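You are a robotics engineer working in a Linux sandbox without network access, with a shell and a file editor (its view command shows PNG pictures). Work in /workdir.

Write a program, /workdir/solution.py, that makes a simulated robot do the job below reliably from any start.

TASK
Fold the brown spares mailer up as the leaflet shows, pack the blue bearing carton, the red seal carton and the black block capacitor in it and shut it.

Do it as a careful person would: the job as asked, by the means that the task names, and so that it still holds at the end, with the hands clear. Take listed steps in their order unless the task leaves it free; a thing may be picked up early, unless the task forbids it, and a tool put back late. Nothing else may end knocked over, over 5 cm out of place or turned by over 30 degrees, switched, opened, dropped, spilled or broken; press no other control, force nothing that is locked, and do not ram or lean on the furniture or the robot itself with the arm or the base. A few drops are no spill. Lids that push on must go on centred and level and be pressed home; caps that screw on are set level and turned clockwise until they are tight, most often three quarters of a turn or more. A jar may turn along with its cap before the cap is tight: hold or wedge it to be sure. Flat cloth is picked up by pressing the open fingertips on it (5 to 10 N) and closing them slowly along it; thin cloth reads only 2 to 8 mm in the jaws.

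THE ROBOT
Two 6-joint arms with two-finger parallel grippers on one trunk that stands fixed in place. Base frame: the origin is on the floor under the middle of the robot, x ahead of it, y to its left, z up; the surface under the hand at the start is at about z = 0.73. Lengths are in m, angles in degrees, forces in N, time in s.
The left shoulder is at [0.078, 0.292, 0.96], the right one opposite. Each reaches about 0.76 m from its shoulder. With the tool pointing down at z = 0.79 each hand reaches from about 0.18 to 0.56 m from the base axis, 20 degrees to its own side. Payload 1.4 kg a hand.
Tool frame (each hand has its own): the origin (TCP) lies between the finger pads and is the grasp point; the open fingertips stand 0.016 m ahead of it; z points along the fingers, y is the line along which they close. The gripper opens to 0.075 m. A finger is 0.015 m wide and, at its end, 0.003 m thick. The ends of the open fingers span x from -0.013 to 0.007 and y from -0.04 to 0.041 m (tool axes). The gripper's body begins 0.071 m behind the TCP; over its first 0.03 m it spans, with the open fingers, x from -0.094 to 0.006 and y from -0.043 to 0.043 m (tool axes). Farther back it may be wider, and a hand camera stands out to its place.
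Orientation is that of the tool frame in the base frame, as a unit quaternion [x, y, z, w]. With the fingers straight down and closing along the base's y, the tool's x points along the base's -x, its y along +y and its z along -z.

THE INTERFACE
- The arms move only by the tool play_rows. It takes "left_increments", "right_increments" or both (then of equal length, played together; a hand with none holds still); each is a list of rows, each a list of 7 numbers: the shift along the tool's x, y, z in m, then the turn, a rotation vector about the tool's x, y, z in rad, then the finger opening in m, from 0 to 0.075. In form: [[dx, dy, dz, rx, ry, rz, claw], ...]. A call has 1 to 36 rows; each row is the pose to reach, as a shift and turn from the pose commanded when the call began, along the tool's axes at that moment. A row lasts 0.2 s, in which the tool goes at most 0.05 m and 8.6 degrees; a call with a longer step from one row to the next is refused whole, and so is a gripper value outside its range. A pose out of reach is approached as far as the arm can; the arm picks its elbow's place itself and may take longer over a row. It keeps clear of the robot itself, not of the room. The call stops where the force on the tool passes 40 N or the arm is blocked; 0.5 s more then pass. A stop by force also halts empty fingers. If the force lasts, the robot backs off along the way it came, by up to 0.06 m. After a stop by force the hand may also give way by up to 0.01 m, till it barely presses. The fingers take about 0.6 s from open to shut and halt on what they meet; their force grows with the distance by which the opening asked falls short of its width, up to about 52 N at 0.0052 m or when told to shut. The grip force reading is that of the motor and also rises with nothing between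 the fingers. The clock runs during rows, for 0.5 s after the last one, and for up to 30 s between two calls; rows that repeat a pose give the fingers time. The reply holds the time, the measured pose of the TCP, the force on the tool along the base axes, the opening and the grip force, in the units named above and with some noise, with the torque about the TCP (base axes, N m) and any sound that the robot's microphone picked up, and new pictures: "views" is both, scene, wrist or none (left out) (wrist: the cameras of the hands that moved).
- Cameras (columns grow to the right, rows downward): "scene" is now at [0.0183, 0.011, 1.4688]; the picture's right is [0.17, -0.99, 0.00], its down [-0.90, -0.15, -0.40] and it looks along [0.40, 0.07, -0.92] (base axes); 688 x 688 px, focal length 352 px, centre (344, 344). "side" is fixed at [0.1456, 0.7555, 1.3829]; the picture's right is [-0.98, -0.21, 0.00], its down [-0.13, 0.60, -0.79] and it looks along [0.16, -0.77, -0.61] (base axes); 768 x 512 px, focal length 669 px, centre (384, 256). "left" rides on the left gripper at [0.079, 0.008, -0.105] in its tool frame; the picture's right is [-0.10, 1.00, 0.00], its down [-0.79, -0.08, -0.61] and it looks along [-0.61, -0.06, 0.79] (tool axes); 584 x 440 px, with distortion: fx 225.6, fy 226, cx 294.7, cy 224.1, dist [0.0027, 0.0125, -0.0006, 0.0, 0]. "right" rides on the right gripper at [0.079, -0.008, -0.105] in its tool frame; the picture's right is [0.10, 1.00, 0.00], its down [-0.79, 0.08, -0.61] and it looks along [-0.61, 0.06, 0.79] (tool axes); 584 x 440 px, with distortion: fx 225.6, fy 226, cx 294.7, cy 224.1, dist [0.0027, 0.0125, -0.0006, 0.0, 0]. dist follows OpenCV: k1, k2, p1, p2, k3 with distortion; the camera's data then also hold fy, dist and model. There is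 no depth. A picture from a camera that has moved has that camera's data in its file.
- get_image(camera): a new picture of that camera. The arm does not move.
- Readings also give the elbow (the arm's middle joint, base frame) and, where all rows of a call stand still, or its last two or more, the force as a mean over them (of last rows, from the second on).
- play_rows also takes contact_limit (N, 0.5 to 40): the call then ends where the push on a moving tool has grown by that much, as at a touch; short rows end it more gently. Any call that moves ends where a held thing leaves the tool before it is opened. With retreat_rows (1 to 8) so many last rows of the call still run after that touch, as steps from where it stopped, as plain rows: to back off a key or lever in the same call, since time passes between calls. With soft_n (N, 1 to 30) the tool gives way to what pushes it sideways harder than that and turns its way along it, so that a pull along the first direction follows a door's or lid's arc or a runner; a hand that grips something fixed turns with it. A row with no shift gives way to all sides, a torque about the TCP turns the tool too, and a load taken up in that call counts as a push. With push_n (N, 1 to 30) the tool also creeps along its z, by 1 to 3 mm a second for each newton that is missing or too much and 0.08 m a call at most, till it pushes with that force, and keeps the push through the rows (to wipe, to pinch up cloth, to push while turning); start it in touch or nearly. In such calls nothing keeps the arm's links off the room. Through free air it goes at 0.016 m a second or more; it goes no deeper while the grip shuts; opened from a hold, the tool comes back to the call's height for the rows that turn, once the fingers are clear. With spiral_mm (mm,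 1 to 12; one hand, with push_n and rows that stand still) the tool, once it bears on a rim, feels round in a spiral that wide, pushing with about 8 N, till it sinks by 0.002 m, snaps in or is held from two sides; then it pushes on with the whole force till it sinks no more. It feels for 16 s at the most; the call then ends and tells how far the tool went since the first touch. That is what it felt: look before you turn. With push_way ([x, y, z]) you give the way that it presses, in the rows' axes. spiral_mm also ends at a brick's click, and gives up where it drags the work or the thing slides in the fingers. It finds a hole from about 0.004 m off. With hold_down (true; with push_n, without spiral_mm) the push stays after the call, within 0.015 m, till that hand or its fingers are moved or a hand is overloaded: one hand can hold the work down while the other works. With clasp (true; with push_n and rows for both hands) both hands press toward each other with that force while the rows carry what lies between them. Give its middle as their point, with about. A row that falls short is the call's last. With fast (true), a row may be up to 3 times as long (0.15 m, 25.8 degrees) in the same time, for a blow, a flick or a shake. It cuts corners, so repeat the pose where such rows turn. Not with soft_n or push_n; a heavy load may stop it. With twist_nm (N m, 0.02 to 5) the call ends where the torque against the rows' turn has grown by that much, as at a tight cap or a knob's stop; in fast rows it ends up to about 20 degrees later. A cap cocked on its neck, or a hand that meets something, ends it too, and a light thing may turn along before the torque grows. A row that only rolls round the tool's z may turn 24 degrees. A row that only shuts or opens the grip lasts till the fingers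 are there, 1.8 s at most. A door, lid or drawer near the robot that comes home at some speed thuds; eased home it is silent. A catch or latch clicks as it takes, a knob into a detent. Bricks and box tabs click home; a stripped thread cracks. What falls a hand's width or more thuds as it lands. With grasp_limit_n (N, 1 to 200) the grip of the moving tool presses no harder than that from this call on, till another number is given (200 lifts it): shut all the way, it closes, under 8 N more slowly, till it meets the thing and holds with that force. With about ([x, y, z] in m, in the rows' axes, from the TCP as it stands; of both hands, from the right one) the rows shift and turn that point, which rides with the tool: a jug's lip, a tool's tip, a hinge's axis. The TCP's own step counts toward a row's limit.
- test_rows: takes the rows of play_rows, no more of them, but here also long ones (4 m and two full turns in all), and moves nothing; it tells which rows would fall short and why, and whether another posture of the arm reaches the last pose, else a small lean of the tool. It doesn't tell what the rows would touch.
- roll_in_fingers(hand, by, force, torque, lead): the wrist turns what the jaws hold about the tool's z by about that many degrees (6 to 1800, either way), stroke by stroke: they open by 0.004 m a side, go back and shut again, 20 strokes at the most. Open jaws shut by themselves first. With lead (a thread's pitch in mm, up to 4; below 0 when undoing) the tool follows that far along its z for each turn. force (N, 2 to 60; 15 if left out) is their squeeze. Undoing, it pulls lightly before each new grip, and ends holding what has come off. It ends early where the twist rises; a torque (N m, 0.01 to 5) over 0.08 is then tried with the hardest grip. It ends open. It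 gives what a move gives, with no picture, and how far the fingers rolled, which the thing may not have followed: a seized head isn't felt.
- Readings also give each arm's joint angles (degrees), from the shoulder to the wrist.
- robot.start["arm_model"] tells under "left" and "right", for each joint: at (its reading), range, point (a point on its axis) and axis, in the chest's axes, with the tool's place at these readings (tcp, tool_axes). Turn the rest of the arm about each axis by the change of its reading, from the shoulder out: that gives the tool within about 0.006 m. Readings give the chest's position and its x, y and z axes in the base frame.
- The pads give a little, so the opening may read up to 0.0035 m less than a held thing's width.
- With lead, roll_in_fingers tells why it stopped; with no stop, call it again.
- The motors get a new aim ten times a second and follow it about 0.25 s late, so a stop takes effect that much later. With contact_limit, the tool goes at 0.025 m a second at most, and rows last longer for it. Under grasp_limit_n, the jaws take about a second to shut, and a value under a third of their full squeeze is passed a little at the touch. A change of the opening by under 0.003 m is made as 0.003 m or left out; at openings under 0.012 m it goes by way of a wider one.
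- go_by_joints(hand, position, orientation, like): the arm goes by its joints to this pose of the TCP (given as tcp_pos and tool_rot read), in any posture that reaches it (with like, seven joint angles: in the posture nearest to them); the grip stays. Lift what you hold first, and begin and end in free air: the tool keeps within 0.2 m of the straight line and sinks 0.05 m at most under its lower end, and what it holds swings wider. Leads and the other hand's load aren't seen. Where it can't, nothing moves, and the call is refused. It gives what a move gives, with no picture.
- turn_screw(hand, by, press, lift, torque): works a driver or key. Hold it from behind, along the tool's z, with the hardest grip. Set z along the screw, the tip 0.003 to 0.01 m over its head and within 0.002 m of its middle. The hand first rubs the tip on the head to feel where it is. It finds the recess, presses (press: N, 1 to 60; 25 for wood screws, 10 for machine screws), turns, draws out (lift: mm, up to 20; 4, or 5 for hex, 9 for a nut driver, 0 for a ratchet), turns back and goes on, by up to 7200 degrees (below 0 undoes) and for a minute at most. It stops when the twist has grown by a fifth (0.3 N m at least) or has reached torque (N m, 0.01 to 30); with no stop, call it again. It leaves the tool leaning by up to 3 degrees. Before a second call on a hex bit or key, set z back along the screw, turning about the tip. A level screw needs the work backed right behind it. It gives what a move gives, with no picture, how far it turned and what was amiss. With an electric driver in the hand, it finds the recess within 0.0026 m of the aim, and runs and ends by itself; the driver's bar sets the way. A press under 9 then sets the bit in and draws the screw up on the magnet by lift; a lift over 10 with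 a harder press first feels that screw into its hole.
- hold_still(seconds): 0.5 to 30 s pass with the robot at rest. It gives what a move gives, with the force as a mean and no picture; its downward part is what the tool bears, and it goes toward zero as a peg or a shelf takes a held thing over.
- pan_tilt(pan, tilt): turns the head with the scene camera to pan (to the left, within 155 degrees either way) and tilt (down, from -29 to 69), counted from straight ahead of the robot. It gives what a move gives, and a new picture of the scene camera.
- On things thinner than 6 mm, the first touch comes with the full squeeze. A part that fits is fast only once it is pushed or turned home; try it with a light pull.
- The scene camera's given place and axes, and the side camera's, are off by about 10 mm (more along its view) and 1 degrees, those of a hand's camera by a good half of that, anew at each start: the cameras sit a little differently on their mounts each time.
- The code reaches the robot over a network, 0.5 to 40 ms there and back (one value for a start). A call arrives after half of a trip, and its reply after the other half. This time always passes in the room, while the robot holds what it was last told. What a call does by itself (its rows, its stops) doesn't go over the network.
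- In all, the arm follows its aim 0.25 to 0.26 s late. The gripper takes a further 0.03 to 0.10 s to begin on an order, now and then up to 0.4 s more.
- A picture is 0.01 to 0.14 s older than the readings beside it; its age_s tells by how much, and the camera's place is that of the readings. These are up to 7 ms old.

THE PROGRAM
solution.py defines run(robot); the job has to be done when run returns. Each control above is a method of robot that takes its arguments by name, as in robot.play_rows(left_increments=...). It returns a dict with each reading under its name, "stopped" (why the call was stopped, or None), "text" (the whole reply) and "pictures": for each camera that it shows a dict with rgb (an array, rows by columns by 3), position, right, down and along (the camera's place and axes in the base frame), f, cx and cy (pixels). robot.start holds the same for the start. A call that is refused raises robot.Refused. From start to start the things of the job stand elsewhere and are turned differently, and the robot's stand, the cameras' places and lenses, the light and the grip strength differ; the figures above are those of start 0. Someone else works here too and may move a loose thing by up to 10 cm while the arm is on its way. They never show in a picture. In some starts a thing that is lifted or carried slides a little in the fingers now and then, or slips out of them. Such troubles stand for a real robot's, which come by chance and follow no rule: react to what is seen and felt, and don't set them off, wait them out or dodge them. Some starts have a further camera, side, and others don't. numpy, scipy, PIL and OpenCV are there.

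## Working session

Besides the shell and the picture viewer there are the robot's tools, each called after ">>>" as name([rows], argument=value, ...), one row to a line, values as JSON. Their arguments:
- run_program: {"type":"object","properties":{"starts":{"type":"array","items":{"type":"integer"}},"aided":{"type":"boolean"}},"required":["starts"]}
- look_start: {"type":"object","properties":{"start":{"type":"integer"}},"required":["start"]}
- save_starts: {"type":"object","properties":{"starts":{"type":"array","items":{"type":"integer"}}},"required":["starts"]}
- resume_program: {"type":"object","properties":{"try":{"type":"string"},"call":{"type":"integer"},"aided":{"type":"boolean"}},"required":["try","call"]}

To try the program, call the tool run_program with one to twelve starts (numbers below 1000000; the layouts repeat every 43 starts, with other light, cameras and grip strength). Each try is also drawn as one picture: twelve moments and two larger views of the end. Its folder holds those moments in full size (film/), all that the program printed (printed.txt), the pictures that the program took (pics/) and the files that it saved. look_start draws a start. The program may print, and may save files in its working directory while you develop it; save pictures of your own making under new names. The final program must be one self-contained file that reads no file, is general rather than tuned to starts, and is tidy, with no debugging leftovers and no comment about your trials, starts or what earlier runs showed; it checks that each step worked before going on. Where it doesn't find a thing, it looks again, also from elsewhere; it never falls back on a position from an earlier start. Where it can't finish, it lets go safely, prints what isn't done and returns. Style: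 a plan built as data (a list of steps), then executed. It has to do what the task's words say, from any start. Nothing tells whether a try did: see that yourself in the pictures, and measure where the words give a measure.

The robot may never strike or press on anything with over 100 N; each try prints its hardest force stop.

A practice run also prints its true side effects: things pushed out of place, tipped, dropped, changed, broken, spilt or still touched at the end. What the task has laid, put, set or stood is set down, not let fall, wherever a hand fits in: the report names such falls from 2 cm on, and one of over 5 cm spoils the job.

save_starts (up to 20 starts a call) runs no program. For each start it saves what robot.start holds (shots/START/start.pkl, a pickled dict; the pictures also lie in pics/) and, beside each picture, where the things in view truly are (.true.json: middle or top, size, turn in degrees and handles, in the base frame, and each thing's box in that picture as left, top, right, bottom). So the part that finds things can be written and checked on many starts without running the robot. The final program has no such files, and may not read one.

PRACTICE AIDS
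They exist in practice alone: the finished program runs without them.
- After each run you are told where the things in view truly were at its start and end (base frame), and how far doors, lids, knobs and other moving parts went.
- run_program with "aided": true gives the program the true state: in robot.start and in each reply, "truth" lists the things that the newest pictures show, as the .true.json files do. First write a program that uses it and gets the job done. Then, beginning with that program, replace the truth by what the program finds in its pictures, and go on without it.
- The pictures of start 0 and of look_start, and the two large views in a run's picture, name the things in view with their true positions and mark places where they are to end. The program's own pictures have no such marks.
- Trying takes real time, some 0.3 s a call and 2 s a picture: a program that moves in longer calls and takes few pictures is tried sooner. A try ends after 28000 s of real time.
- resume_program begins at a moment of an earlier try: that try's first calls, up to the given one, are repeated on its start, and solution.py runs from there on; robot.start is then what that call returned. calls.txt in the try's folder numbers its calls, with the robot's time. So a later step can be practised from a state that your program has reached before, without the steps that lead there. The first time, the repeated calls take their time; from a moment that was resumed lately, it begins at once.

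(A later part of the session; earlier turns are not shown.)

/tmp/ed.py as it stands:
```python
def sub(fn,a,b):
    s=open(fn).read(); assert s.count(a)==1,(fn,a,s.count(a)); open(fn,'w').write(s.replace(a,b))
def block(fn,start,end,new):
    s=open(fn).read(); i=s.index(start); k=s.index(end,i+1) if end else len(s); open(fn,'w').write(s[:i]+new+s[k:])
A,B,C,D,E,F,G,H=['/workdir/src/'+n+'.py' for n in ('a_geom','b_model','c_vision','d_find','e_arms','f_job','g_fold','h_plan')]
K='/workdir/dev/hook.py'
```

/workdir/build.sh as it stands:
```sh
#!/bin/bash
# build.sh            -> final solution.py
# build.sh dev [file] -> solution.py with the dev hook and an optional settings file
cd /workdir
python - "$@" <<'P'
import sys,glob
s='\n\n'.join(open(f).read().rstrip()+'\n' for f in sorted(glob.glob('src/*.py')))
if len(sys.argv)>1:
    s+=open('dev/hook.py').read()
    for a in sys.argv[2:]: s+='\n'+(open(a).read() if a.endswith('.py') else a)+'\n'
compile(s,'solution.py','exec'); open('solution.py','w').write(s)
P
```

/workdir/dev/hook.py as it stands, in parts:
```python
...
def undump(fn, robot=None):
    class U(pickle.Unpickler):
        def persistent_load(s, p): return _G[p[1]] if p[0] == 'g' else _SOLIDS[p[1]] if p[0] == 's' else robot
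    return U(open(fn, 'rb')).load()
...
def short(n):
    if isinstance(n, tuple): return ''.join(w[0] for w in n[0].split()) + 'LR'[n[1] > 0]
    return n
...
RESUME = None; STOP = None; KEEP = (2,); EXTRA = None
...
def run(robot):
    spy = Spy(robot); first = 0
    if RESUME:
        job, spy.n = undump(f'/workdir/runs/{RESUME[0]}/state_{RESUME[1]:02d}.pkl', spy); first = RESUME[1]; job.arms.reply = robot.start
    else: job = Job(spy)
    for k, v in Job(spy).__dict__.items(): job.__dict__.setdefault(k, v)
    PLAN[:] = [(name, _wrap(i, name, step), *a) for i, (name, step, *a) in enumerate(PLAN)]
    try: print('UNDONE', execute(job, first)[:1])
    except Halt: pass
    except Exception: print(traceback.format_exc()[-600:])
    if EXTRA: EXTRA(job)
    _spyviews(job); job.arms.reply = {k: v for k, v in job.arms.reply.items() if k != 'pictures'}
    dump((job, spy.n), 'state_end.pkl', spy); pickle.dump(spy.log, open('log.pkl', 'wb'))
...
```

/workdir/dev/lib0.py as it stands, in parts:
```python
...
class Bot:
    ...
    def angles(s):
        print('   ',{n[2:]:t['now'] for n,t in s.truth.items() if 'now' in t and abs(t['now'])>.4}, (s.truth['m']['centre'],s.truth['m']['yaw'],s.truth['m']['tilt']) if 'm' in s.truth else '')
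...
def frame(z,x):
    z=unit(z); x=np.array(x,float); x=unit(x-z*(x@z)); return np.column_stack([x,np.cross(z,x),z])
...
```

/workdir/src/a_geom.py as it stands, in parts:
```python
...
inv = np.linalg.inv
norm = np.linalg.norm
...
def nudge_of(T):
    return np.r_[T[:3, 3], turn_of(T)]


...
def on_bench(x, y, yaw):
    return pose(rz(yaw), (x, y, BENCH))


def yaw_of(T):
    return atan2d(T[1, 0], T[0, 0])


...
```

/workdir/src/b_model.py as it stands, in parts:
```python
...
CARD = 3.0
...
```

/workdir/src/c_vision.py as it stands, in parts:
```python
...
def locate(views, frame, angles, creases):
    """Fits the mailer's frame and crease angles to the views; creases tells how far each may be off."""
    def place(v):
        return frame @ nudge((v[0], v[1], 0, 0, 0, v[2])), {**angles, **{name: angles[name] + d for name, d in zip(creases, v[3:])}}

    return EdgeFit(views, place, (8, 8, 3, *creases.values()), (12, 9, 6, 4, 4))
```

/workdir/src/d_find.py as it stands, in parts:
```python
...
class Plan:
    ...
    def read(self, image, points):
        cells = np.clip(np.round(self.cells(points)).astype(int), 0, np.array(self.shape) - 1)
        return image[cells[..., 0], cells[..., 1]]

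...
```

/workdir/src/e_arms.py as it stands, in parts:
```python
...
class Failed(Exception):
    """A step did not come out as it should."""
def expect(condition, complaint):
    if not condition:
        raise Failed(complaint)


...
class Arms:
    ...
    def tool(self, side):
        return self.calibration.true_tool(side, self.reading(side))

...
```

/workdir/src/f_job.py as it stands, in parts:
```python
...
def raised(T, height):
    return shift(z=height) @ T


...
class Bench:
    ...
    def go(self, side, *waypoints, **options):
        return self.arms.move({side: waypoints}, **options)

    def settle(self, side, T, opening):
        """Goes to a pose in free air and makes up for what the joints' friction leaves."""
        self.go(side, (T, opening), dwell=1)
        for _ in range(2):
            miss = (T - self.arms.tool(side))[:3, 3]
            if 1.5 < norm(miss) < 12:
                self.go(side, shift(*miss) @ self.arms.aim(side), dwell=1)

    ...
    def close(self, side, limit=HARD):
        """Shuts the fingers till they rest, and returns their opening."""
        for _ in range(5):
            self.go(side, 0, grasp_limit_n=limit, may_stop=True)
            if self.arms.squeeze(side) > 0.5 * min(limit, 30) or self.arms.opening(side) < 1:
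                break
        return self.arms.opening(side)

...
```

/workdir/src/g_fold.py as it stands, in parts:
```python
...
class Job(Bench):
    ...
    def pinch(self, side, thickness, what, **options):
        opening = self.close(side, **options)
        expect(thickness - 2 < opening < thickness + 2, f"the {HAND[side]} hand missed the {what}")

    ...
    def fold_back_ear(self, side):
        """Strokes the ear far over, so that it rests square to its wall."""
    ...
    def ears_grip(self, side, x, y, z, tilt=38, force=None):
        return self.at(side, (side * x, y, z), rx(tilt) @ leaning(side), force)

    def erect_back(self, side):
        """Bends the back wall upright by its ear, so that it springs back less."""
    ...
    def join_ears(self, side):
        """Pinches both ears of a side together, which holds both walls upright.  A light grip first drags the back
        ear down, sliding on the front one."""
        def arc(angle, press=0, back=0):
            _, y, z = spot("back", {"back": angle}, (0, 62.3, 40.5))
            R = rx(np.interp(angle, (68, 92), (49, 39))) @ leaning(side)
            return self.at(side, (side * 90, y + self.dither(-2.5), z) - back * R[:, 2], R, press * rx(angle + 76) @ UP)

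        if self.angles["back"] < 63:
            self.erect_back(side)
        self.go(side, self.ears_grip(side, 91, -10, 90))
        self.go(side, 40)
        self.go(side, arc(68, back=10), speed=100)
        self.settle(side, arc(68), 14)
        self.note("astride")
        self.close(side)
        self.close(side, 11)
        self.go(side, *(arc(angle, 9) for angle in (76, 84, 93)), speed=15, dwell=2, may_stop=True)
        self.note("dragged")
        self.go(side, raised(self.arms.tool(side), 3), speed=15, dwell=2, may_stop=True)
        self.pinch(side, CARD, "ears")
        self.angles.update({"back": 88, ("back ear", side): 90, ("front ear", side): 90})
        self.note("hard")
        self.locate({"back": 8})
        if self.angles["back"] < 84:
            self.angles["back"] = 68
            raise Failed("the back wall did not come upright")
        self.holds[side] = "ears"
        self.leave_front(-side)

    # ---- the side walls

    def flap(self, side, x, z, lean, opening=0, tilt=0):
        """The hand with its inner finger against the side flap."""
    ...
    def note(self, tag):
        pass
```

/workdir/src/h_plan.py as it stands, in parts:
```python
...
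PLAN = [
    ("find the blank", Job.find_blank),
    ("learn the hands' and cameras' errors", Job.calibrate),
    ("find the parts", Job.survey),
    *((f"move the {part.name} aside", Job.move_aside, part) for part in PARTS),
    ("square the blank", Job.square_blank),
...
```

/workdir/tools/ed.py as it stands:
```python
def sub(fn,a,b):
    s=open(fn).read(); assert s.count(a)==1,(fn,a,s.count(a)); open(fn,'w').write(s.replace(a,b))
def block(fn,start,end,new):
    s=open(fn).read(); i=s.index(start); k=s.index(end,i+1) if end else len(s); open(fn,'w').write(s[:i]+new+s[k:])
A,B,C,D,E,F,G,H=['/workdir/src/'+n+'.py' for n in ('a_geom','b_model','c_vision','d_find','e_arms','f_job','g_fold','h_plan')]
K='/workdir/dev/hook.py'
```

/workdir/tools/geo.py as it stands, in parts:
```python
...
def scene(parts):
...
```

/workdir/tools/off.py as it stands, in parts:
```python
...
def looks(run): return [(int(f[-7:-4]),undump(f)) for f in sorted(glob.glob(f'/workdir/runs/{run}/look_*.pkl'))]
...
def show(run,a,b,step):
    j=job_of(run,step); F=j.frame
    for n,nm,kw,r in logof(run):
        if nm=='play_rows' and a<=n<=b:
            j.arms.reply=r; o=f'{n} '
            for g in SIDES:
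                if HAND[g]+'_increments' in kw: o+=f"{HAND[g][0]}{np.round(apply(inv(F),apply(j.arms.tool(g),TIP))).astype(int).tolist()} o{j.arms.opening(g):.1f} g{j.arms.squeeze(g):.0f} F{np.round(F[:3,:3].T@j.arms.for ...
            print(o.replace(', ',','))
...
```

```bash
cd /workdir; cat src/c_vision.py; ls runs | tail -30; ls runs/088_start20 | head -80
```

```text
# ---------------------------------------------------------------- pictures

class View:
    """A picture, its camera's pose and the bodies that may stand in its way."""

    def __init__(self, picture):
        self.rgb = cv2.GaussianBlur(np.asarray(picture["rgb"], np.float32), (0, 0), 0.6)
        self.given = pose(np.column_stack([picture[k] for k in ("right", "down", "along")]),
                          np.multiply(picture["position"], 1000))
        self.given[:3, :3] = Rotation.from_matrix(self.given[:3, :3]).as_matrix()
        self.pose = self.given
        self.focal = np.array([picture["f"], picture.get("fy", picture["f"])])
        self.centre = np.array([picture["cx"], picture["cy"]]) - 0.5
        self.dist = np.array(picture.get("dist", np.zeros(5)), float)
        self.blockers = []
        self.bench = self.card = np.zeros(2)

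    def project(self, points, camera=None):
        p = apply(inv(self.pose if camera is None else camera), points)
        xy = np.clip(p[:, :2] / np.maximum(p[:, 2:], 1e-3), -3, 3)
        k1, k2, p1, p2, k3 = self.dist
        x, y = xy.T
        r2 = x * x + y * y
        xy = xy * (1 + r2 * (k1 + r2 * (k2 + r2 * k3)))[:, None]
        xy += np.column_stack([2 * p1 * x * y + p2 * (r2 + 2 * x * x), p1 * (r2 + 2 * y * y) + 2 * p2 * x * y])
        return xy * self.focal + self.centre

    def rays(self, pixels):
        xy = cv2.undistortPoints(((np.asarray(pixels, float) - self.centre) / self.focal).reshape(-1, 1, 2),
                                 np.eye(3), self.dist).reshape(-1, 2)
        return unit(np.column_stack([xy, np.ones(len(xy))])) @ self.pose[:3, :3].T

    def holds(self, pixels, border=3):
        return ((pixels > border) & (pixels < np.array(self.rgb.shape[1::-1]) - 1 - border)).all(-1)

    def colours(self, pixels):
        pixels = np.asarray(pixels, np.float32)
        rows = pixels.reshape(len(pixels), -1, 2)
        return cv2.remap(self.rgb, rows, None, cv2.INTER_LINEAR, borderMode=cv2.BORDER_REPLICATE).reshape(*pixels.shape[:-1], 3)

    def hidden(self, points, margin=6.0):
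        """Which points the robot hides, or nearly."""
        eye = self.pose[:3, 3]
        far = norm(points - eye, axis=1)
        rays, near = (points - eye) / far[:, None], np.full(len(points), np.inf)
        for solid, T in self.blockers:
            near = np.minimum(near, solid.hit(T, eye, rays, margin))
        return near < far

    def plan(self, grid):
        """The colours at a grid of points, and which of the points are in sight."""
        pixels = self.project(grid.reshape(-1, 3)).reshape(*grid.shape[:2], 2)
        coarse = grid[1::3, 1::3]
        covered = self.hidden(coarse.reshape(-1, 3)).reshape(coarse.shape[:2])
        covered = cv2.resize(covered.astype(np.float32), grid.shape[1::-1]) > 0.1
        ahead = (grid - self.pose[:3, 3]) @ self.pose[:3, 2] > 20
        return self.colours(pixels), self.holds(pixels) & ahead & ~covered

    def cardness(self, colours):
        """How much like the mailer's card colours are, from 0 to 1."""
        red, blue = np.moveaxis(hue(colours) - self.card, -1, 0)
        return np.exp(-(np.where(red < 0, red / 0.16, red / 0.3) ** 2 + np.where(blue < 0, blue / 0.26, blue / 0.4) ** 2) ** 2)

    def benchness(self, colours):
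        """How much like the bench top colours are, from 0 to 1."""
        red, blue = np.moveaxis(hue(colours) - self.bench, -1, 0)
        return rise(-red, -0.17, -0.05) * rise(blue, -0.16, -0.06)


def rise(values, low, high):
    return np.clip((values - low) / (high - low), 0, 1)


def hue(colours):
    """The logarithms of red over green and of green over blue."""
    logs = np.log(colours + 4)
    return logs[..., :2] - logs[..., 1:]


def first_panel(frame, angles, eye, rays):
    """The distance to the mailer along each ray, and the number of the panel that is met."""
    far = np.array([PANELS[name].solid.hit(frame @ T, eye, rays) for name, T in unfold(angles).items()])
    return far.min(0), far.argmin(0)


class Outline:
    """The points on the rims of the mailer's panels that a view should show as edges."""

    def __init__(self, view, frame, angles):
        eye, poses = view.pose[:3, 3], unfold(angles)
        owner = np.concatenate([np.full(len(p.rim), i) for i, p in enumerate(PANELS.values())])
        rim = np.concatenate([p.rim for p in PANELS.values()])
        T = np.array([frame @ P for P in poses.values()])[owner]
        local, along, out = (np.einsum("nij,nj->ni", T[:, :3, :3], rim[:, k]) for k in range(3))
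        facing = np.einsum("ni,ni->n", unit(eye - local - T[:, :3, 3]), T[:, :3, 2])
        flat = rim[:, 0] + np.sign(facing)[:, None] * UP * CARD / 2
        points = np.einsum("nij,nj->ni", T[:, :3, :3], flat) + T[:, :3, 3]
        pixels = view.project(points)
        normals = unit(view.project(points + along) - pixels) @ np.array([[0, 1], [-1, 0]])
        normals *= np.sign(np.einsum("ni,ni->n", normals, view.project(points + out) - pixels))[:, None]
        keep = np.flatnonzero(view.holds(pixels) & (np.abs(facing) > 0.15) & ((points - eye) @ view.pose[:3, 2] > 30))
        keep = keep[~view.hidden(points[keep])]
        crease = np.zeros(0, bool)
        if len(keep):
            far = norm(points[keep] - eye, axis=1)
            step = np.maximum(2, 5 * view.focal[0] / far)[:, None] * normals[keep]
            inside, own = first_panel(frame, angles, eye, view.rays(pixels[keep] - step))
            beyond, other = first_panel(frame, angles, eye, view.rays(pixels[keep] + step))
            faces = np.array([(frame @ P)[:3, 2] for P in poses.values()])
            level = np.abs(np.einsum("ni,ni->n", faces[own], faces[other])) > 0.94
            crease = np.isfinite(beyond)
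            shown = (own == owner[keep]) & np.isfinite(inside) & ~(crease & (level | (beyond < far - 25)))
            keep, crease = keep[shown], crease[shown]
        self.owner, self.flat, self.pixels, self.normals = owner[keep], flat[keep], pixels[keep], normals[keep]
        self.on_card = crease

    def points(self, poses):
        T = poses[self.owner]
        return np.einsum("nij,nj->ni", T[:, :3, :3], self.flat) + T[:, :3, 3]

    def responses(self, view, reach):
        """Offsets along the normals, and how much like the expected edge the picture is at each."""
        offsets = np.arange(-reach - 2, reach + 2.25, 0.5)
        line = self.pixels[:, None] + offsets[None, :, None] * self.normals[:, None]
        sideways = (self.normals @ np.array([[0, 1], [-1, 0]]))[:, None]
        colours = sum(view.colours(line + k * sideways) for k in (-1, 0, 1)) / 3
        card, red = view.cardness(colours), colours[..., 0]
        inner, outer = card[:, :-8], card[:, 8:]
        step = (red[:, 2:-6] - red[:, 6:-2]) / (np.maximum(red[:, :-8], red[:, 8:]).max(1, keepdims=True) + 10)
        rim = np.maximum(step, -0.5 * step) * inner * (1 - 0.8 * outer)
        return offsets[4:-4], np.where(self.on_card[:, None], np.abs(step) * inner * outer, rim), np.abs(step)

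    def search(self, view, reach):
        """Where the picture has each edge, and how sure that is."""
        offsets, score, slope = self.responses(view, reach)
        peak = (slope[:, 1:-1] >= slope[:, :-2]) & (slope[:, 1:-1] >= slope[:, 2:])
        score = score[:, 1:-1] * peak
        best = (score * np.exp(-0.5 * (offsets[1:-1] / reach) ** 2)).argmax(1)
        rows = np.arange(len(best))
        a, b, c = (slope[rows, best + k] for k in range(3))
        found = offsets[best + 1] + 0.25 * np.clip((c - a) / (2 * b - a - c + 1e-6), -1, 1)
        return self.pixels + found[:, None] * self.normals, np.clip(score[rows, best] / 0.15, 0, 1)


def gauss_newton(misses, v, weigh):
    """One robust least-squares step; weigh(miss, round) gives the weight of each miss."""
    miss = misses(v)
    slopes = np.column_stack([(misses(v + 0.05 * e) - miss) / 0.05 for e in np.eye(len(v))])
    step = np.zeros(len(v))
    for part in np.linspace(0, 1, 6):
        weights = weigh(miss + slopes @ step, part)
        normal = slopes.T * weights @ slopes
        step = -np.linalg.solve(normal, slopes.T @ (weights * miss))
    return v + step, weights, inv(normal)


class EdgeFit:
    """Fits the mailer to the edges in some views.  place(v) gives the mailer's frame and crease
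    angles for the unknowns v, which lie within about `spread` of zero."""

    def __init__(self, views, place, spread, reaches):
        self.v, count = np.zeros(len(spread)), len(spread)
        for reach in reaches:
            self.outlines = [Outline(view, *place(self.v)) for view in views]
            seen = [(view, outline, *outline.search(view, reach))
                    for view, outline in zip(views, self.outlines) if len(outline.owner)]
            sure = np.concatenate([[]] + [s[3] for s in seen])

            def misses(v):
                frame, angles = place(v)
                poses = np.array([frame @ P for P in unfold(angles).values()])
                return np.concatenate([v / spread] + [((view.project(outline.points(poses)) - found) * outline.normals).sum(1)
                                                      for view, outline, found, _ in seen])

            def weigh(miss, part):
                return np.r_[np.ones(count), sure / (1 + (miss[count:] * 4 ** part / reach) ** 2) ** 2]

            self.v, weights, self.covariance = gauss_newton(misses, self.v, weigh)
        self.weights, self.owner = weights[count:], np.concatenate([o.owner for o in self.outlines])
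        self.support = self.weights.sum()
        self.share = self.support / max(len(self.weights), 1)
        self.frame, self.angles = place(self.v)


def cover(view, frame, angles):
    """How well the mailer's silhouette covers what looks like card, and nothing else."""
    pixels = np.mgrid[3:view.rgb.shape[1]:5, 3:view.rgb.shape[0]:5].reshape(2, -1).T
    eye, rays = view.pose[:3, 3], view.rays(pixels)
    far = first_panel(frame, angles, eye, rays)[0]
    inside = np.isfinite(far)
    return (view.cardness(view.colours(pixels)) - 0.5)[inside] @ ~view.hidden(eye + rays[inside] * far[inside, None])


def locate(views, frame, angles, creases):
    """Fits the mailer's frame and crease angles to the views; creases tells how far each may be off."""
    def place(v):
        return frame @ nudge((v[0], v[1], 0, 0, 0, v[2])), {**angles, **{name: angles[name] + d for name, d in zip(creases, v[3:])}}

    return EdgeFit(views, place, (8, 8, 3, *creases.values()), (12, 9, 6, 4, 4))
071_start31
072_start31
073_start31
074_start31
075_start31
076_start31
077_start31
078_start31
079_start0
079_start12
079_start29
079_start5
080_start31
081_start0
081_start29
081_start5
082_start0
082_start5
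083_start5
084_start5
085_start0
085_start12
085_start29
086_start12
087_start12
088_start18
088_start2
088_start20
088_start35
088_start8
calls.txt
film
film.png
log.pkl
look_036.pkl
look_071.pkl
look_087.pkl
look_100.pkl
look_104.pkl
look_162.pkl
look_180.pkl
look_186.pkl
look_192.pkl
look_201.pkl
look_209.pkl
look_215.pkl
look_236.pkl
look_256.pkl
look_259.pkl
look_278.pkl
look_297.pkl
look_308.pkl
pics
printed.txt
solution.py
state_00.pkl
state_01.pkl
state_02.pkl
state_03.pkl
state_04.pkl
state_05.pkl
state_06.pkl
state_07.pkl
state_08.pkl
state_09.pkl
state_10.pkl
state_11.pkl
state_12.pkl
state_13.pkl
state_14.pkl
state_15.pkl
state_end.pkl
```

```bash
cd /workdir; for s in 088_start20 088_start35 088_start18 088_start2 085_start0 085_start29 085_start12; do echo == $s; grep -n -E "erect|astride|dragged|hard|^15 " runs/$s/printed.txt | head -14 | cut -c1-200; done
```

```text
== 088_start20
11:   [219] erect: back90 beL91  l2.2[0,1,2] r2.2[2,0,23]
12:   [227] astride: back52 beL77  l14.1[0,0,0] r2.2[-1,0,22]
13:   [231] dragged: front91 feL94  l0.7[-3,-7,23] r3.0[-3,5,19]
14:15 [215-236] FAIL 373,-6,-89/381,4,-87 back68/52 feL90/92 beL89/77 feR98/86 :: join the left ears: the left hand missed the ears
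15:   [246] astride: front89 feL88 beL73  l13.3[0,-1,0] r2.2[1,-1,22]
16:   [250] dragged: front91 feL94  l1.1[-2,-7,24] r3.0[-4,5,18]
17:   [253] hard: front90  l1.1[-1,-1,3] r2.2[-1,2,22]
18:15 [240-259] FAIL 371,-7,-90/380,4,-87 back68/52 beL90/73 oR6/0 :: join the left ears: the back wall did not come upright
19:   [269] astride: feL89  l14.1[-1,0,0] r2.2[1,0,22]
20:   [273] dragged: front92 feL95  l0.0[-4,-7,27] r3.0[-4,6,19]
21:15 [263-278] FAIL 371,-7,-90/380,4,-87 back68/52 beL90/73 oR6/0 :: join the left ears: the left hand missed the ears
22:   [288] astride: front89 feL88 beL66  l14.1[0,0,0] r2.2[-1,0,21]
23:   [292] dragged: front91 feL95  l0.0[-4,-5,22] r3.0[-4,5,19]
24:15 [282-297] FAIL 371,-7,-90/379,4,-87 back68/52 beL90/66 oR6/0 :: join the left ears: the left hand missed the ears
== 088_start35
17:   [301] erect: back90 beL91  l2.2[-3,-9,17] r2.2[4,-2,22]
18:   [309] astride: back57 beL85  l14.2[1,0,0] r2.2[2,-1,22]
19:   [313] dragged: feL94  l1.4[-3,-4,21] r2.2[0,1,20]
20:   [316] hard:  l1.2[-3,0,0] r2.2[2,1,20]
21:15 [297-322] FAIL 381,-3,-91/392,-11,-93 back68/57 beR92/85 :: join the left ears: the back wall did not come upright
22:   [333] astride: feL88  l14.4[-1,1,0] r2.2[2,-1,20]
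23:   [337] dragged: feL95  l1.4[-1,-1,16] r2.2[0,3,20]
24:   [340] hard:  l1.2[-1,0,0] r2.2[1,-1,21]
25:15 [326-346] FAIL 380,-3,-90/391,-10,-93 back68/57 oL6/0 beR94/85 :: join the left ears: the back wall did not come upright
26:   [356] astride: back54 feL88  l14.4[0,-1,1] r2.2[2,-1,21]
27:   [360] dragged: front92 feL92  l1.0[-4,-7,25] r2.9[0,5,16]
28:15 [350-365] FAIL 380,-3,-90/392,-10,-93 back68/54 beL90/83 oL6/0 beR94/85 :: join the left ears: the left hand missed the ears
29:   [375] astride: front88 feL88 beL79  l13.9[0,-1,0] r2.2[2,0,21]
30:   [379] dragged: feL93  l1.2[-1,-2,16] r2.2[0,3,19]
== 088_start18
14:   [237] erect: back90 beL90  l2.1[0,2,1] r2.1[0,-1,22]
15:   [245] astride: back66 beL80  l14.3[-3,-6,3] r2.4[-1,0,19]
16:   [249] dragged: back75 feL93 beL90  l3.2[-2,-8,23] r2.4[-1,1,19]
17:   [252] hard: back76  l2.1[-3,0,1] r2.4[1,-1,20]
18:15 [233-258] FAIL 378,-10,-93/391,1,-91 back68/76 :: join the left ears: the back wall did not come upright
19:   [269] astride: back66 beL82  l14.0[-1,-6,4] r2.4[0,-1,20]
20:   [273] dragged: back77 feL95 beL91  l3.2[-1,-6,21] r2.1[-1,2,20]
21:   [276] hard: back78  l2.1[-2,0,0] r2.1[1,-1,21]
22:15 [262-282] FAIL 377,-9,-92/391,1,-90 back68/78 :: join the left ears: the back wall did not come upright
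23:   [293] astride: back66 feL89 beL80  l14.3[-2,-7,4] r2.4[-1,1,20]
24:   [297] dragged: back77 feL93 beL90  l3.2[-2,-6,22] r2.4[-1,0,20]
25:   [300] hard: back79  l2.1[-2,0,0] r2.4[3,-1,22]
26:15 [286-306] FAIL 379,-9,-93/393,1,-91 back68/79 :: join the left ears: the back wall did not come upright
27:   [316] astride: back66 beL78  l14.0[-1,0,1] r2.4[-1,0,20]
== 088_start2
20:   [365] erect: back90 beL90  l2.1[-1,1,5] r2.2[1,-1,20]
21:   [372] astride: back68 beL86  l14.1[-1,0,0] r2.2[2,-1,18]
22:   [376] dragged: back91 beL90  l2.9[-2,-2,11] r2.2[0,-1,19]
23:   [379] hard:  l2.2[1,1,1] r2.2[1,0,19]
24:15 [361] join the left ears: 379,2,-90/368,-3,-91 back92/91
== 085_start0
9:   [235] erect: back91 beL90  l2.2[-3,-10,20] r2.2[2,-1,22]
10:   [242] astride: back68 beL86  l14.2[-1,0,0] r2.2[2,-2,22]
11:   [246] dragged: back91 beL90  l2.8[0,-1,8] r2.2[2,0,22]
12:   [249] hard:  l2.3[1,2,0] r2.2[1,-1,23]
13:15 [231] join the left ears: 380,-1,-90/379,-1,-90 back92/91
== 085_start29
8:   [176] erect: back90 beL90  l2.0[1,-2,7] r2.3[0,-1,22]
9:   [182] astride: back68 beL86  l14.2[0,0,0] r2.3[0,0,22]
10:   [186] dragged: back90 beL90  l2.6[-1,-1,8] r2.3[-1,0,20]
11:   [189] hard:  l2.3[0,1,0] r2.3[1,-1,22]
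12:15 [172] join the left ears: 384,-4,-91/386,5,-89 back92/90 feR77/87 oR5/0
== 085_start12
11:   [199] erect: back90  l2.0[-4,-10,19] r2.3[1,0,20]
12:   [206] astride: back67  l14.2[0,-1,0] r2.3[0,-1,21]
13:   [210] dragged: back87  l2.9[-2,-4,14] r2.3[1,0,20]
14:   [213] hard:  l2.3[0,0,0] r2.3[2,0,21]
15:15 [195] join the left ears: 383,-2,-90/389,-20,-93 back89/87
```

```bash
cd /workdir; cat > /tmp/a.py <<'E'
exec(open('/workdir/tools/off.py').read())
for run in ('088_start20','088_start35','088_start18','088_start2','085_start0','085_start29'):
    j,n=undump(f'/workdir/runs/{run}/state_15.pkl')
    print(run,n,{short(k):round(v) for k,v in j.angles.items() if abs(v)>3}, np.round(j.frame[:2,3]), round(yaw_of(j.frame),1))
    L=[l for k,l in looks(run) if k<=n][-1]
    print('  truth',{k:t.get('now') for k,t in L['truth'].items() if t.get('now') and abs(t['now'])>3})
    m=L['truth'].get('m'); G=L['gauge']@on_bench(m['centre'][0]*1e3,m['centre'][1]*1e3,m['yaw']); print('  frame err',np.round(nudge_of(inv(G)@j.frame),1))
    show(run,n,n+20,15)
E
python /tmp/a.py
```

```text
088_start20 215 {'front': 89, 'back': 49, 'lid': -3, 'feL': 90, 'beL': 89, 'feR': 98, 'beR': 90} [373.  -6.] -88.9
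  truth {'m right back ear': 86.8, 'm left front ear': 87.7, 'm right front ear': 85.9, 'm left back ear': 84.8, 'm back wall': 48.7, 'm front wall': 88.2}
  frame err [ 1.2 -2.2  0.   0.   0.   0.7]
216 l[-94,55,43] o50.0 g0 F[0,-2,2] 
217 l[-93,54,42] o2.2 g56 F[1,0,-1] 
218 l[-90,23,34] o2.2 g56 F[0,1,2] 
220 l[-93,16,30] o12.9 g0 F[0,0,1] 
221 l[-90,-12,88] o12.9 g0 F[-1,1,0] 
222 l[-90,-11,88] o40.0 g0 F[-1,1,-1] 
223 l[-88,7,33] o40.0 g0 F[0,-1,1] 
224 l[-91,12,25] o14.1 g0 F[0,0,0] 
225 l[-88,20,28] o14.1 g0 F[0,0,0] 
226 l[-90,20,27] o14.1 g0 F[0,0,0] 
228 l[-90,20,27] o0.7 g56 F[-1,0,0] 
229 l[-90,20,27] o0.7 g56 F[0,-1,0] 
230 l[-90,15,19] o0.7 g56 F[-3,-7,23] 
232 l[-89,17,24] o0.4 g56 F[0,0,0] 
233 l[-89,17,23] o0.4 g56 F[0,-1,0] 
088_start35 297 {'front': 89, 'back': 50, 'feL': 87, 'beL': 94, 'feR': 86, 'beR': 87} [381.  -2.] -90.3
  truth {'m right front ear': 88.1, 'm front wall': 88.5, 'm left front ear': 87.8, 'm right back ear': 85.0, 'm back wall': 48.6, 'm left back ear': 87.6}
  frame err [ 0.7 -0.2  0.   0.   0.   0.2]
298 l[-91,58,45] o49.9 g1 F[0,0,1] 
299 l[-92,57,44] o2.2 g60 F[2,2,2] 
300 l[-93,24,35] o2.2 g60 F[-3,-9,17] 
302 l[-91,18,29] o13.2 g0 F[0,0,0] 
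303 l[-89,-11,89] o13.2 g0 F[-1,0,-2] 
304 l[-89,-11,90] o40.1 g0 F[1,1,-2] 
305 l[-89,10,35] o40.1 g0 F[1,0,1] 
306 l[-89,13,26] o14.2 g0 F[-1,-6,4] 
307 l[-89,19,26] o14.2 g0 F[0,-1,0] 
308 l[-90,19,27] o14.2 g0 F[1,0,0] 
310 l[-90,19,26] o1.2 g60 F[-1,-1,1] 
311 l[-89,19,27] o1.7 g13 F[0,1,0] 
312 l[-88,14,16] o1.4 g13 F[-3,-4,21] 
314 l[-88,17,20] o1.4 g13 F[-1,1,-1] 
315 l[-88,16,20] o1.2 g60 F[-3,0,0] 
088_start18 233 {'front': 87, 'back': 48, 'feL': 91, 'beL': 89, 'feR': 82, 'beR': 88} [377.  -7.] -91.4
  truth {'m right front ear': 87.6, 'm front wall': 88.7, 'm left front ear': 89.0, 'm right back ear': 86.1, 'm back wall': 49.1, 'm left back ear': 86.5}
  frame err [ 0.3 -0.1  0.   0.   0.  -0.9]
234 l[-90,58,45] o49.7 g0 F[0,0,1] 
235 l[-92,56,43] o2.1 g57 F[0,1,0] 
236 l[-89,24,34] o2.1 g57 F[0,2,1] 
238 l[-91,18,30] o12.9 g0 F[0,1,0] 
239 l[-89,-12,91] o12.9 g0 F[0,0,-1] 
240 l[-90,-12,91] o40.3 g0 F[1,0,0] 
241 l[-88,8,35] o40.3 g0 F[0,0,1] 
242 l[-89,12,25] o14.0 g0 F[-1,-3,2] 
243 l[-93,15,25] o14.3 g0 F[-1,-5,5] 
244 l[-91,17,25] o14.3 g0 F[-3,-6,3] 
246 l[-91,17,25] o1.8 g57 F[-1,-4,0] 
247 l[-91,17,25] o2.4 g13 F[-1,-6,3] 
248 l[-88,10,16] o3.2 g14 F[-2,-8,23] 
250 l[-88,8,18] o2.4 g10 F[-1,1,1] 
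251 l[-88,8,18] o2.1 g57 F[-3,0,1] 
088_start2 361 {'front': 87, 'back': 49, 'feL': 94, 'beL': 90, 'feR': 84, 'beR': 87, 'oR': 4} [379.   3.] -89.8
  truth {'m right back ear': 85.3, 'm front wall': 87.8, 'm right front ear': 87.1, 'm back wall': 48.6, 'm left front ear': 87.6, 'm left back ear': 85.9}
  frame err [ 1.   0.5  0.   0.   0.  -0.1]
362 l[-95,57,43] o49.9 g0 F[0,0,1] 
363 l[-95,56,41] o2.2 g51 F[-1,-1,0] 
364 l[-91,26,33] o2.1 g51 F[-1,1,5] 
366 l[-93,18,29] o13.1 g0 F[0,-1,1] 
367 l[-89,-10,88] o13.1 g0 F[0,-1,-1] 
368 l[-89,-10,87] o40.2 g0 F[0,1,0] 
369 l[-89,7,32] o40.2 g0 F[0,0,1] 
370 l[-90,15,24] o14.1 g0 F[0,0,0] 
371 l[-90,19,26] o14.1 g0 F[-1,0,0] 
373 l[-90,18,27] o2.1 g51 F[-1,-1,0] 
374 l[-91,19,27] o2.6 g12 F[-1,-1,1] 
375 l[-92,4,6] o2.9 g9 F[-2,-2,11] 
377 l[-91,4,8] o2.9 g9 F[-1,1,1] 
378 l[-91,4,8] o2.2 g51 F[1,1,1] 
085_start0 231 {'front': 89, 'back': 50, 'lid': -3, 'feL': 81, 'beL': 91, 'feR': 84, 'beR': 86} [380.  -2.] -90.6
  truth {'m front wall': 88.7, 'm left front ear': 87.9, 'm right front ear': 87.6, 'm back wall': 48.8, 'm left back ear': 86.2, 'm right back ear': 86.3}
  frame err [ 1.7  0.1  0.   0.   0.  -0.9]
232 l[-93,57,46] o49.9 g0 F[-1,-1,1] 
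233 l[-93,56,45] o2.2 g52 F[-1,-2,1] 
234 l[-92,24,36] o2.2 g52 F[-3,-10,20] 
236 l[-93,18,29] o13.1 g0 F[0,0,0] 
237 l[-92,-10,89] o13.1 g0 F[0,1,-2] 
238 l[-92,-10,89] o40.1 g0 F[-1,0,0] 
239 l[-90,10,33] o40.1 g0 F[0,-1,0] 
240 l[-90,17,27] o14.2 g0 F[0,-1,0] 
241 l[-90,18,27] o14.2 g0 F[-1,0,0] 
243 l[-90,18,27] o2.2 g52 F[-1,-2,2] 
244 l[-91,18,27] o2.6 g13 F[0,0,1] 
245 l[-91,4,7] o2.8 g10 F[0,-1,8] 
247 l[-91,4,9] o2.8 g9 F[0,1,1] 
248 l[-91,4,9] o2.3 g52 F[1,2,0] 
085_start29 172 {'front': 88, 'back': 48, 'feL': 89, 'beL': 87, 'feR': 83, 'beR': 86} [384.  -3.] -90.7
  truth {'m right front ear': 87.2, 'm right back ear': 87.2, 'm front wall': 88.1, 'm back wall': 48.7, 'm left front ear': 87.6, 'm left back ear': 86.3}
  frame err [ 0.9 -1.4  0.   0.   0.  -0.7]
173 l[-92,58,44] o50.2 g0 F[-1,0,1] 
174 l[-92,57,42] o2.3 g54 F[-1,1,0] 
175 l[-90,26,35] o2.0 g54 F[1,-2,7] 
177 l[-92,19,30] o13.2 g0 F[0,0,1] 
178 l[-91,-11,89] o13.2 g0 F[0,0,0] 
179 l[-91,-10,90] o40.3 g0 F[1,0,0] 
180 l[-89,10,34] o40.3 g0 F[-1,-1,1] 
181 l[-89,17,26] o14.2 g0 F[0,0,0] 
183 l[-90,17,26] o2.0 g54 F[-1,-2,2] 
184 l[-90,17,26] o2.6 g13 F[1,0,2] 
185 l[-90,6,7] o2.6 g10 F[-1,-1,8] 
187 l[-90,6,8] o2.6 g10 F[1,0,1] 
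188 l[-89,5,8] o2.3 g54 F[0,1,0] 
```

```bash
cd /workdir; ls runs/088_start20/pics | tail -50 | tr '\n' ' '; cat > /tmp/a.py <<'E'
import cv2,numpy as np,glob
ims=[]
for run,ns in (('088_start20',(219,227)),('088_start35',(301,309)),('085_start0',(235,242))):
    fs=sorted(glob.glob(f'/workdir/runs/{run}/pics/*scene.png'))
    print([f.split('/')[-1] for f in fs][-30:])
E
python /tmp/a.py; sed -n 212,232p runs/088_start20/calls.txt | cut -c1-200
```

```text
260_scene.json 260_scene.png 261_left.json 261_left.png 262_right.json 262_right.png 272_scene.json 272_scene.png 276_scene.json 276_scene.png 279_scene.json 279_scene.png 280_scene.json 280_scene.png 281_left.json 281_left.png 282_right.json 282_right.png 283_scene.json 283_scene.png 284_left.json 284_left.png 285_right.json 285_right.png 295_scene.json 295_scene.png 299_scene.json 299_scene.png 302_scene.json 302_scene.png 303_left.json 303_left.png 304_right.json 304_right.png 314_scene.json 314_scene.png 318_scene.json 318_scene.png 321_scene.json 321_scene.png 322_left.json 322_left.png 323_right.json 323_right.png 332_scene.json 332_scene.png 333_left.json 333_left.png 334_right.json 334_right.png ['121_scene.png', '130_scene.png', '140_scene.png', '144_scene.png', '152_scene.png', '159_scene.png', '165_scene.png', '184_scene.png', '204_scene.png', '210_scene.png', '216_scene.png', '225_scene.png', '233_scene.png', '239_scene.png', '245_scene.png', '253_scene.png', '257_scene.png', '260_scene.png', '272_scene.png', '276_scene.png', '279_scene.png', '280_scene.png', '283_scene.png', '295_scene.png', '299_scene.png', '302_scene.png', '314_scene.png', '318_scene.png', '321_scene.png', '332_scene.png']
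['237_scene.png', '244_scene.png', '252_scene.png', '270_scene.png', '290_scene.png', '296_scene.png', '302_scene.png', '311_scene.png', '318_scene.png', '324_scene.png', '330_scene.png', '338_scene.png', '342_scene.png', '345_scene.png', '346_scene.png', '349_scene.png', '362_scene.png', '366_scene.png', '369_scene.png', '370_scene.png', '373_scene.png', '385_scene.png', '389_scene.png', '392_scene.png', '404_scene.png', '408_scene.png', '411_scene.png', '412_scene.png', '415_scene.png', '426_scene.png']
['184_scene.png', '202_scene.png', '222_scene.png', '228_scene.png', '234_scene.png', '243_scene.png', '251_scene.png', '257_scene.png', '263_scene.png', '270_scene.png', '274_scene.png', '277_scene.png', '278_scene.png', '287_scene.png', '293_scene.png', '322_scene.png', '327_scene.png', '366_scene.png', '371_scene.png', '377_scene.png', '394_scene.png', '412_scene.png', '430_scene.png', '436_scene.png', '449_scene.png', '480_scene.png', '485_scene.png', '487_scene.png', '490_scene.png', '493_scene.png']
212 302.2 s play_rows
213 302.2 s get_image
214 302.3 s get_image
215 302.4 s get_image
216 307.3 s play_rows
217 308.6 s play_rows
218 311.2 s play_rows
219 311.2 s get_image
220 312.0 s play_rows
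221 313.1 s play_rows
222 314.1 s play_rows
223 315.4 s play_rows
224 316.4 s play_rows
225 317.4 s play_rows
226 318.3 s play_rows
227 318.4 s get_image
228 319.3 s play_rows
229 320.1 s play_rows
230 324.2 s play_rows
231 324.2 s get_image
232 327.6 s play_rows
```

```bash
cd /workdir; cat > /tmp/a.py <<'E'
import cv2,numpy as np,glob
ims=[]
for run,ns in (('088_start20',(245,253)),('088_start35',(330,338)),('085_start0',(263,270))):
    for n in ns:
        im=cv2.imread(f'/workdir/runs/{run}/pics/{n}_scene.png'); im=cv2.resize(im[190:400,230:440],None,fx=2.4,fy=2.4,interpolation=cv2.INTER_CUBIC); ims.append(((im/255.)**.7*255).astype('uint8'))
cv2.imwrite('/tmp/a.png',np.vstack([np.hstack(ims[0::2]),np.hstack(ims[1::2])]))
E
python /tmp/a.py
```

```text
(no output)
```

View /tmp/a.png

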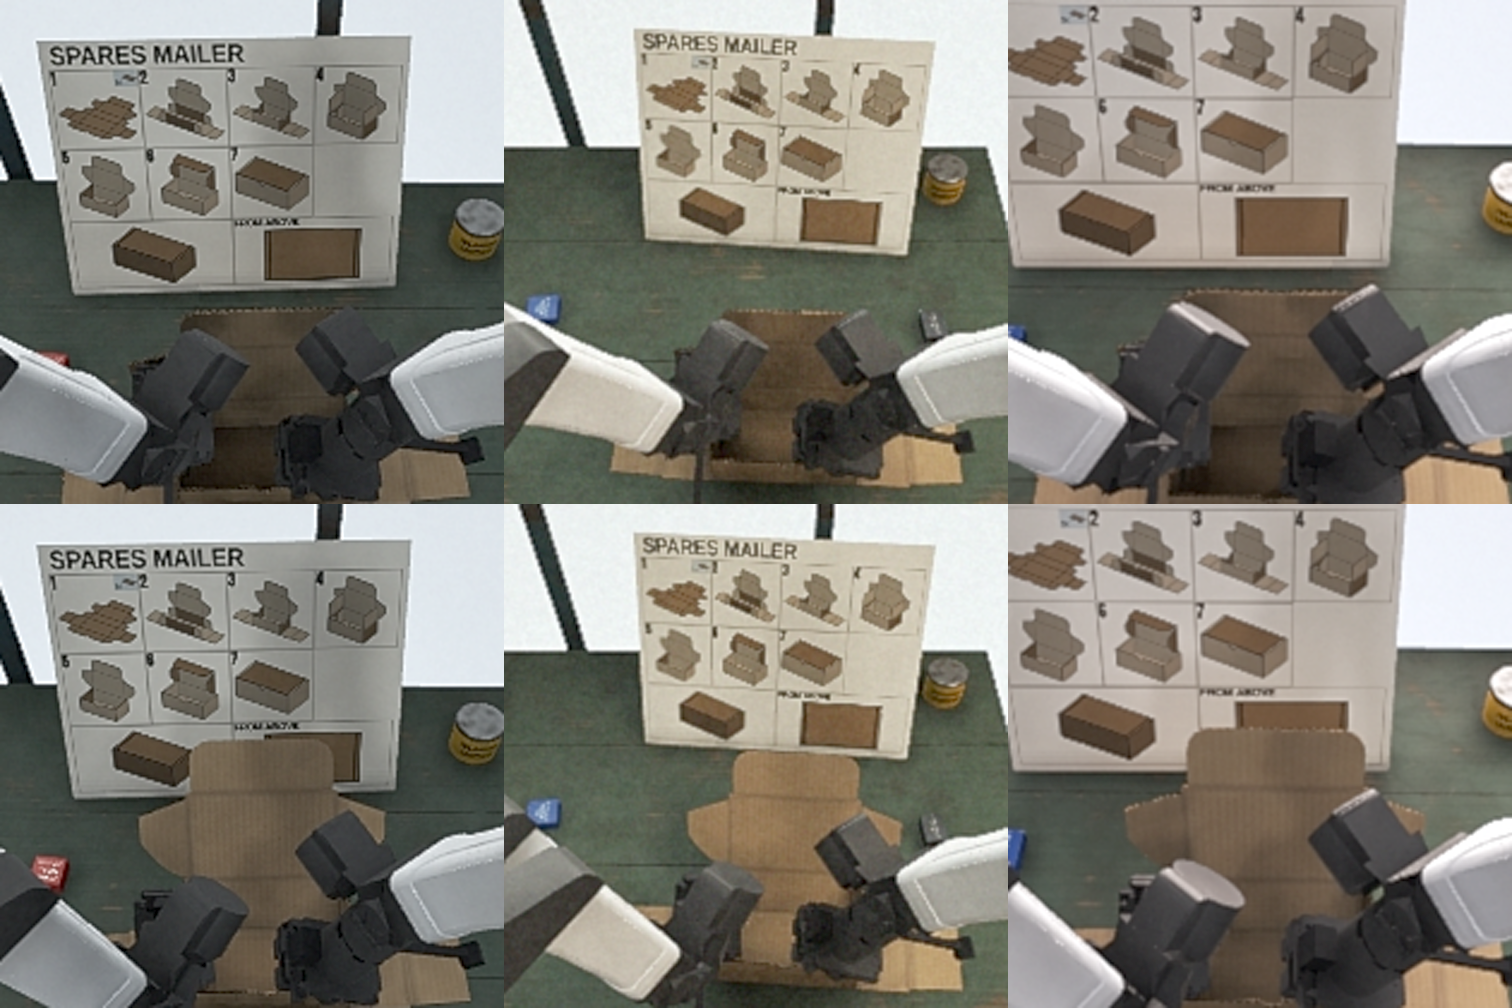

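```bash
cd /workdir; cat > /tmp/e.py <<'E'
exec(open('/workdir/tools/ed.py').read())
sub(K,"""    if RESUME:
        job, spy.n = undump(f'/workdir/runs/{RESUME[0]}/state_{RESUME[1]:02d}.pkl', spy); first = RESUME[1]; job.arms.reply = robot.start
""","""    if robot.start['t'] > 0.5:
        import glob
        for fn in sorted(glob.glob('/workdir/runs/*/state_[0-9][0-9].pkl'), reverse=True):
            try: job, n = undump(fn, spy)
            except Exception: continue
            r = job.arms.reply
            if abs(r['t'] - robot.start['t']) < 0.6 and all(norm(np.subtract(r[k], robot.start[k])) < 0.002 for k in ('left_tcp_pos', 'right_tcp_pos')): break
        else: raise RuntimeError('no state')
        first = [s[0] for s in PLAN].index(job.stepname) if job.stepname in [s[0] for s in PLAN] else int(fn[-6:-4])
        print('resume', fn[14:], first); spy.n = n; job.arms.reply = robot.start
""")
block(G,'''        if self.angles["back"] < 63:
            self.erect_back(side)''','''        self.close(side)
        self.close(side, 11)''','''        ear = ("back ear", side)
        if self.attempt:
            self.locate({"back": 8, ear: 10}, [{"back": angle} for angle in (50, 60)])
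        if self.angles[ear] < 77:
            self.fold_back_ear(side)
        if self.angles["back"] < 63:
            self.erect_back(side)
        self.go(side, self.ears_grip(side, 91, -10, 90))
        self.go(side, 44)
        self.go(side, arc(68, back=10), speed=100)
        self.settle(side, arc(68), 44)
        self.note("astride")
''')
sub(G,'''        self.close(side)
        self.close(side, 11)
        self.go(side, *(arc(angle, 9) for angle in (76, 84, 93)), speed=15, dwell=2, may_stop=True)
        self.note("dragged")
        self.go(side, raised(self.arms.tool(side), 3), speed=15, dwell=2, may_stop=True)
        self.pinch(side, CARD, "ears")
        self.angles.update({"back": 88, ("back ear", side): 90, ("front ear", side): 90})
        self.note("hard")
        self.locate({"back": 8})
        if self.angles["back"] < 84:
            self.angles["back"] = 68
            raise Failed("the back wall did not come upright")
''','''        self.pinch(side, CARD, "ears")
        self.close(side, 11)
        self.go(side, *(arc(angle, 9) for angle in (76, 84, 93)), speed=15, dwell=2, may_stop=True)
        self.note("dragged")
        self.go(side, raised(self.arms.tool(side), 3), speed=15, dwell=2, may_stop=True)
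        self.pinch(side, CARD, "ears")
        self.angles.update({"back": 88, ear: 90, ("front ear", side): 90})
        self.note("hard")
        self.locate({"back": 8}, [{"back": angle} for angle in (55, 70)])
        upright = self.angles["back"] > 84
        self.angles["back"] = self.angles["back"] if upright else 68
        expect(upright, "the back wall did not come upright")
''')
E
python /tmp/e.py; ./build.sh dev "NOTES=lambda i: i in (15,28)" "VERBOSE=lambda i: i in (15,16,17,21,27,28)" "STOP=16"
cat > /tmp/a.py <<'E'
exec(open('/workdir/tools/off.py').read())
import time; t=time.time()
for run in ('088_start2','085_start0','085_start29','087_start12','084_start5'):
    try: j,n=undump(f'/workdir/runs/{run}/state_28.pkl')
    except Exception as e: print(run,e); continue
    print(run,n,{short(k):round(v) for k,v in j.angles.items() if k in ('lid','tuck','back')}, np.round(j.frame[:2,3]), round(yaw_of(j.frame),1))
    L=[l for k,l in looks(run) if k<=n]
    if L:
        L=L[-1]; print('  truth',{k:t.get('now') for k,t in L['truth'].items() if k in ('m lid','m tuck flap','m back wall')})
        m=L['truth'].get('m'); G=L['gauge']@on_bench(m['centre'][0]*1e3,m['centre'][1]*1e3,m['yaw']); print('  frame err',np.round(nudge_of(inv(G)@j.frame),1))
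    show(run,n,n+6,28)
    print(''.join(l for l in open(f'/workdir/runs/{run}/printed.txt') if 'entering' in l or 'down:' in l)[:400])
print(time.time()-t)
E
python /tmp/a.py
```

```text
088_start2 599 {'back': 90, 'lid': 16, 'tuck': 81} [384.   5.] -91.1
  truth {'m tuck flap': 80.9}
  frame err [-0.5  1.8  0.   0.   0.   0.6]
600 l[-18,21,158] o59.4 g0 F[1,1,1] 
601 l[-19,-24,79] o43.4 g1 F[0,-1,1] 
602 l[-19,-25,78] o43.4 g1 F[-2,-1,3] 
604 l[-16,-50,72] o74.9 g0 F[0,-1,19] 
   [603] entering: lid71 tuck104  l43.4[-2,-1,3] r45.3[0,0,-1]
   [605] down: lid80 tuck98  l74.9[0,-1,19] r45.3[-1,0,1]
   [620] entering: front91 lid74 tuck89  l42.6[1,-1,4] r45.3[-1,0,0]
   [622] down: lid86 tuck53  l75.0[0,0,14] r45.3[0,-1,0]
   [637] entering: lid76 tuck85  l43.4[0,-2,1] r45.3[0,0,0]
   [639] down: lid86 tuck56  l74.9[0,2,12] r45.3[0,1,0]
   [654] entering: lid76 tuck85  l43.
085_start0 447 {'back': 92, 'lid': 13, 'tuck': 81} [390.  -1.] -89.4
  truth {}
  frame err [ 0.2  2.3  0.   0.   0.  -0.7]
448 l[-16,23,157] o60.4 g1 F[0,0,2] 
449 l[-17,-23,78] o41.8 g2 F[-1,-1,2] 
451 l[-14,-56,66] o75.0 g0 F[-1,0,4] 
453 l[-15,-58,64] o75.0 g0 F[0,1,11] 
   [450] entering: lid70 tuck114  l41.8[-1,-1,2] r45.4[-1,-1,0]
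   [452] down: lid90 tuck90  l75.0[-1,0,4] r45.4[0,1,-1]

085_start29 393 {'back': 91, 'lid': 17, 'tuck': 82} [390.   4.] -91.3
  truth {}
  frame err [-0.1  2.9  0.   0.   0.  -0.3]
394 l[-17,17,156] o60.1 g0 F[-2,-1,0] 
395 l[-17,-23,78] o43.2 g2 F[1,-1,4] 
397 l[-14,-51,66] o74.9 g1 F[0,1,4] 
399 l[-15,-54,63] o74.9 g1 F[0,2,9] 
   [396] entering: lid70 tuck109  l43.2[1,-1,4] r45.5[0,-1,0]
   [398] down: lid89 tuck91  l74.9[0,1,4] r45.5[1,-1,0]

087_start12 437 {'back': 90, 'lid': 16, 'tuck': 82} [391.   4.] -88.9
  truth {'m tuck flap': 80.6, 'm lid': 13.3}
  frame err [1.3 1.9 0.  0.  0.  0.8]
438 l[-16,20,156] o61.2 g0 F[0,-1,1] 
439 l[-18,-23,85] o44.4 g1 F[0,0,2] 
440 l[-18,-25,77] o41.5 g2 F[1,-1,3] 
442 l[-14,-54,65] o74.8 g1 F[0,3,4] 
   [441] entering: lid72 tuck114  l41.5[1,-1,3] r45.2[0,0,0]
   [443] down: lid90 tuck90  l74.8[0,3,4] r45.2[0,0,-1]

084_start5 416 {'back': 89, 'lid': 17, 'tuck': 81} [386.   5.] -90.4
  truth {'m lid': 14.6, 'm tuck flap': 81.0}
  frame err [-0.3  1.9  0.   0.   0.  -0.2]
417 l[-15,19,156] o60.3 g0 F[0,-1,1] 
418 l[-17,-24,78] o42.2 g2 F[0,0,3] 
419 l[-17,-25,77] o42.2 g2 F[0,0,4] 
421 l[-13,-53,66] o75.1 g0 F[-1,1,2] 
   [420] entering: lid70 tuck115  l42.2[0,0,4] r45.5[0,0,0]
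   [422] down: lid89 tuck90  r45.5[0,1,1]

2.312760353088379
```

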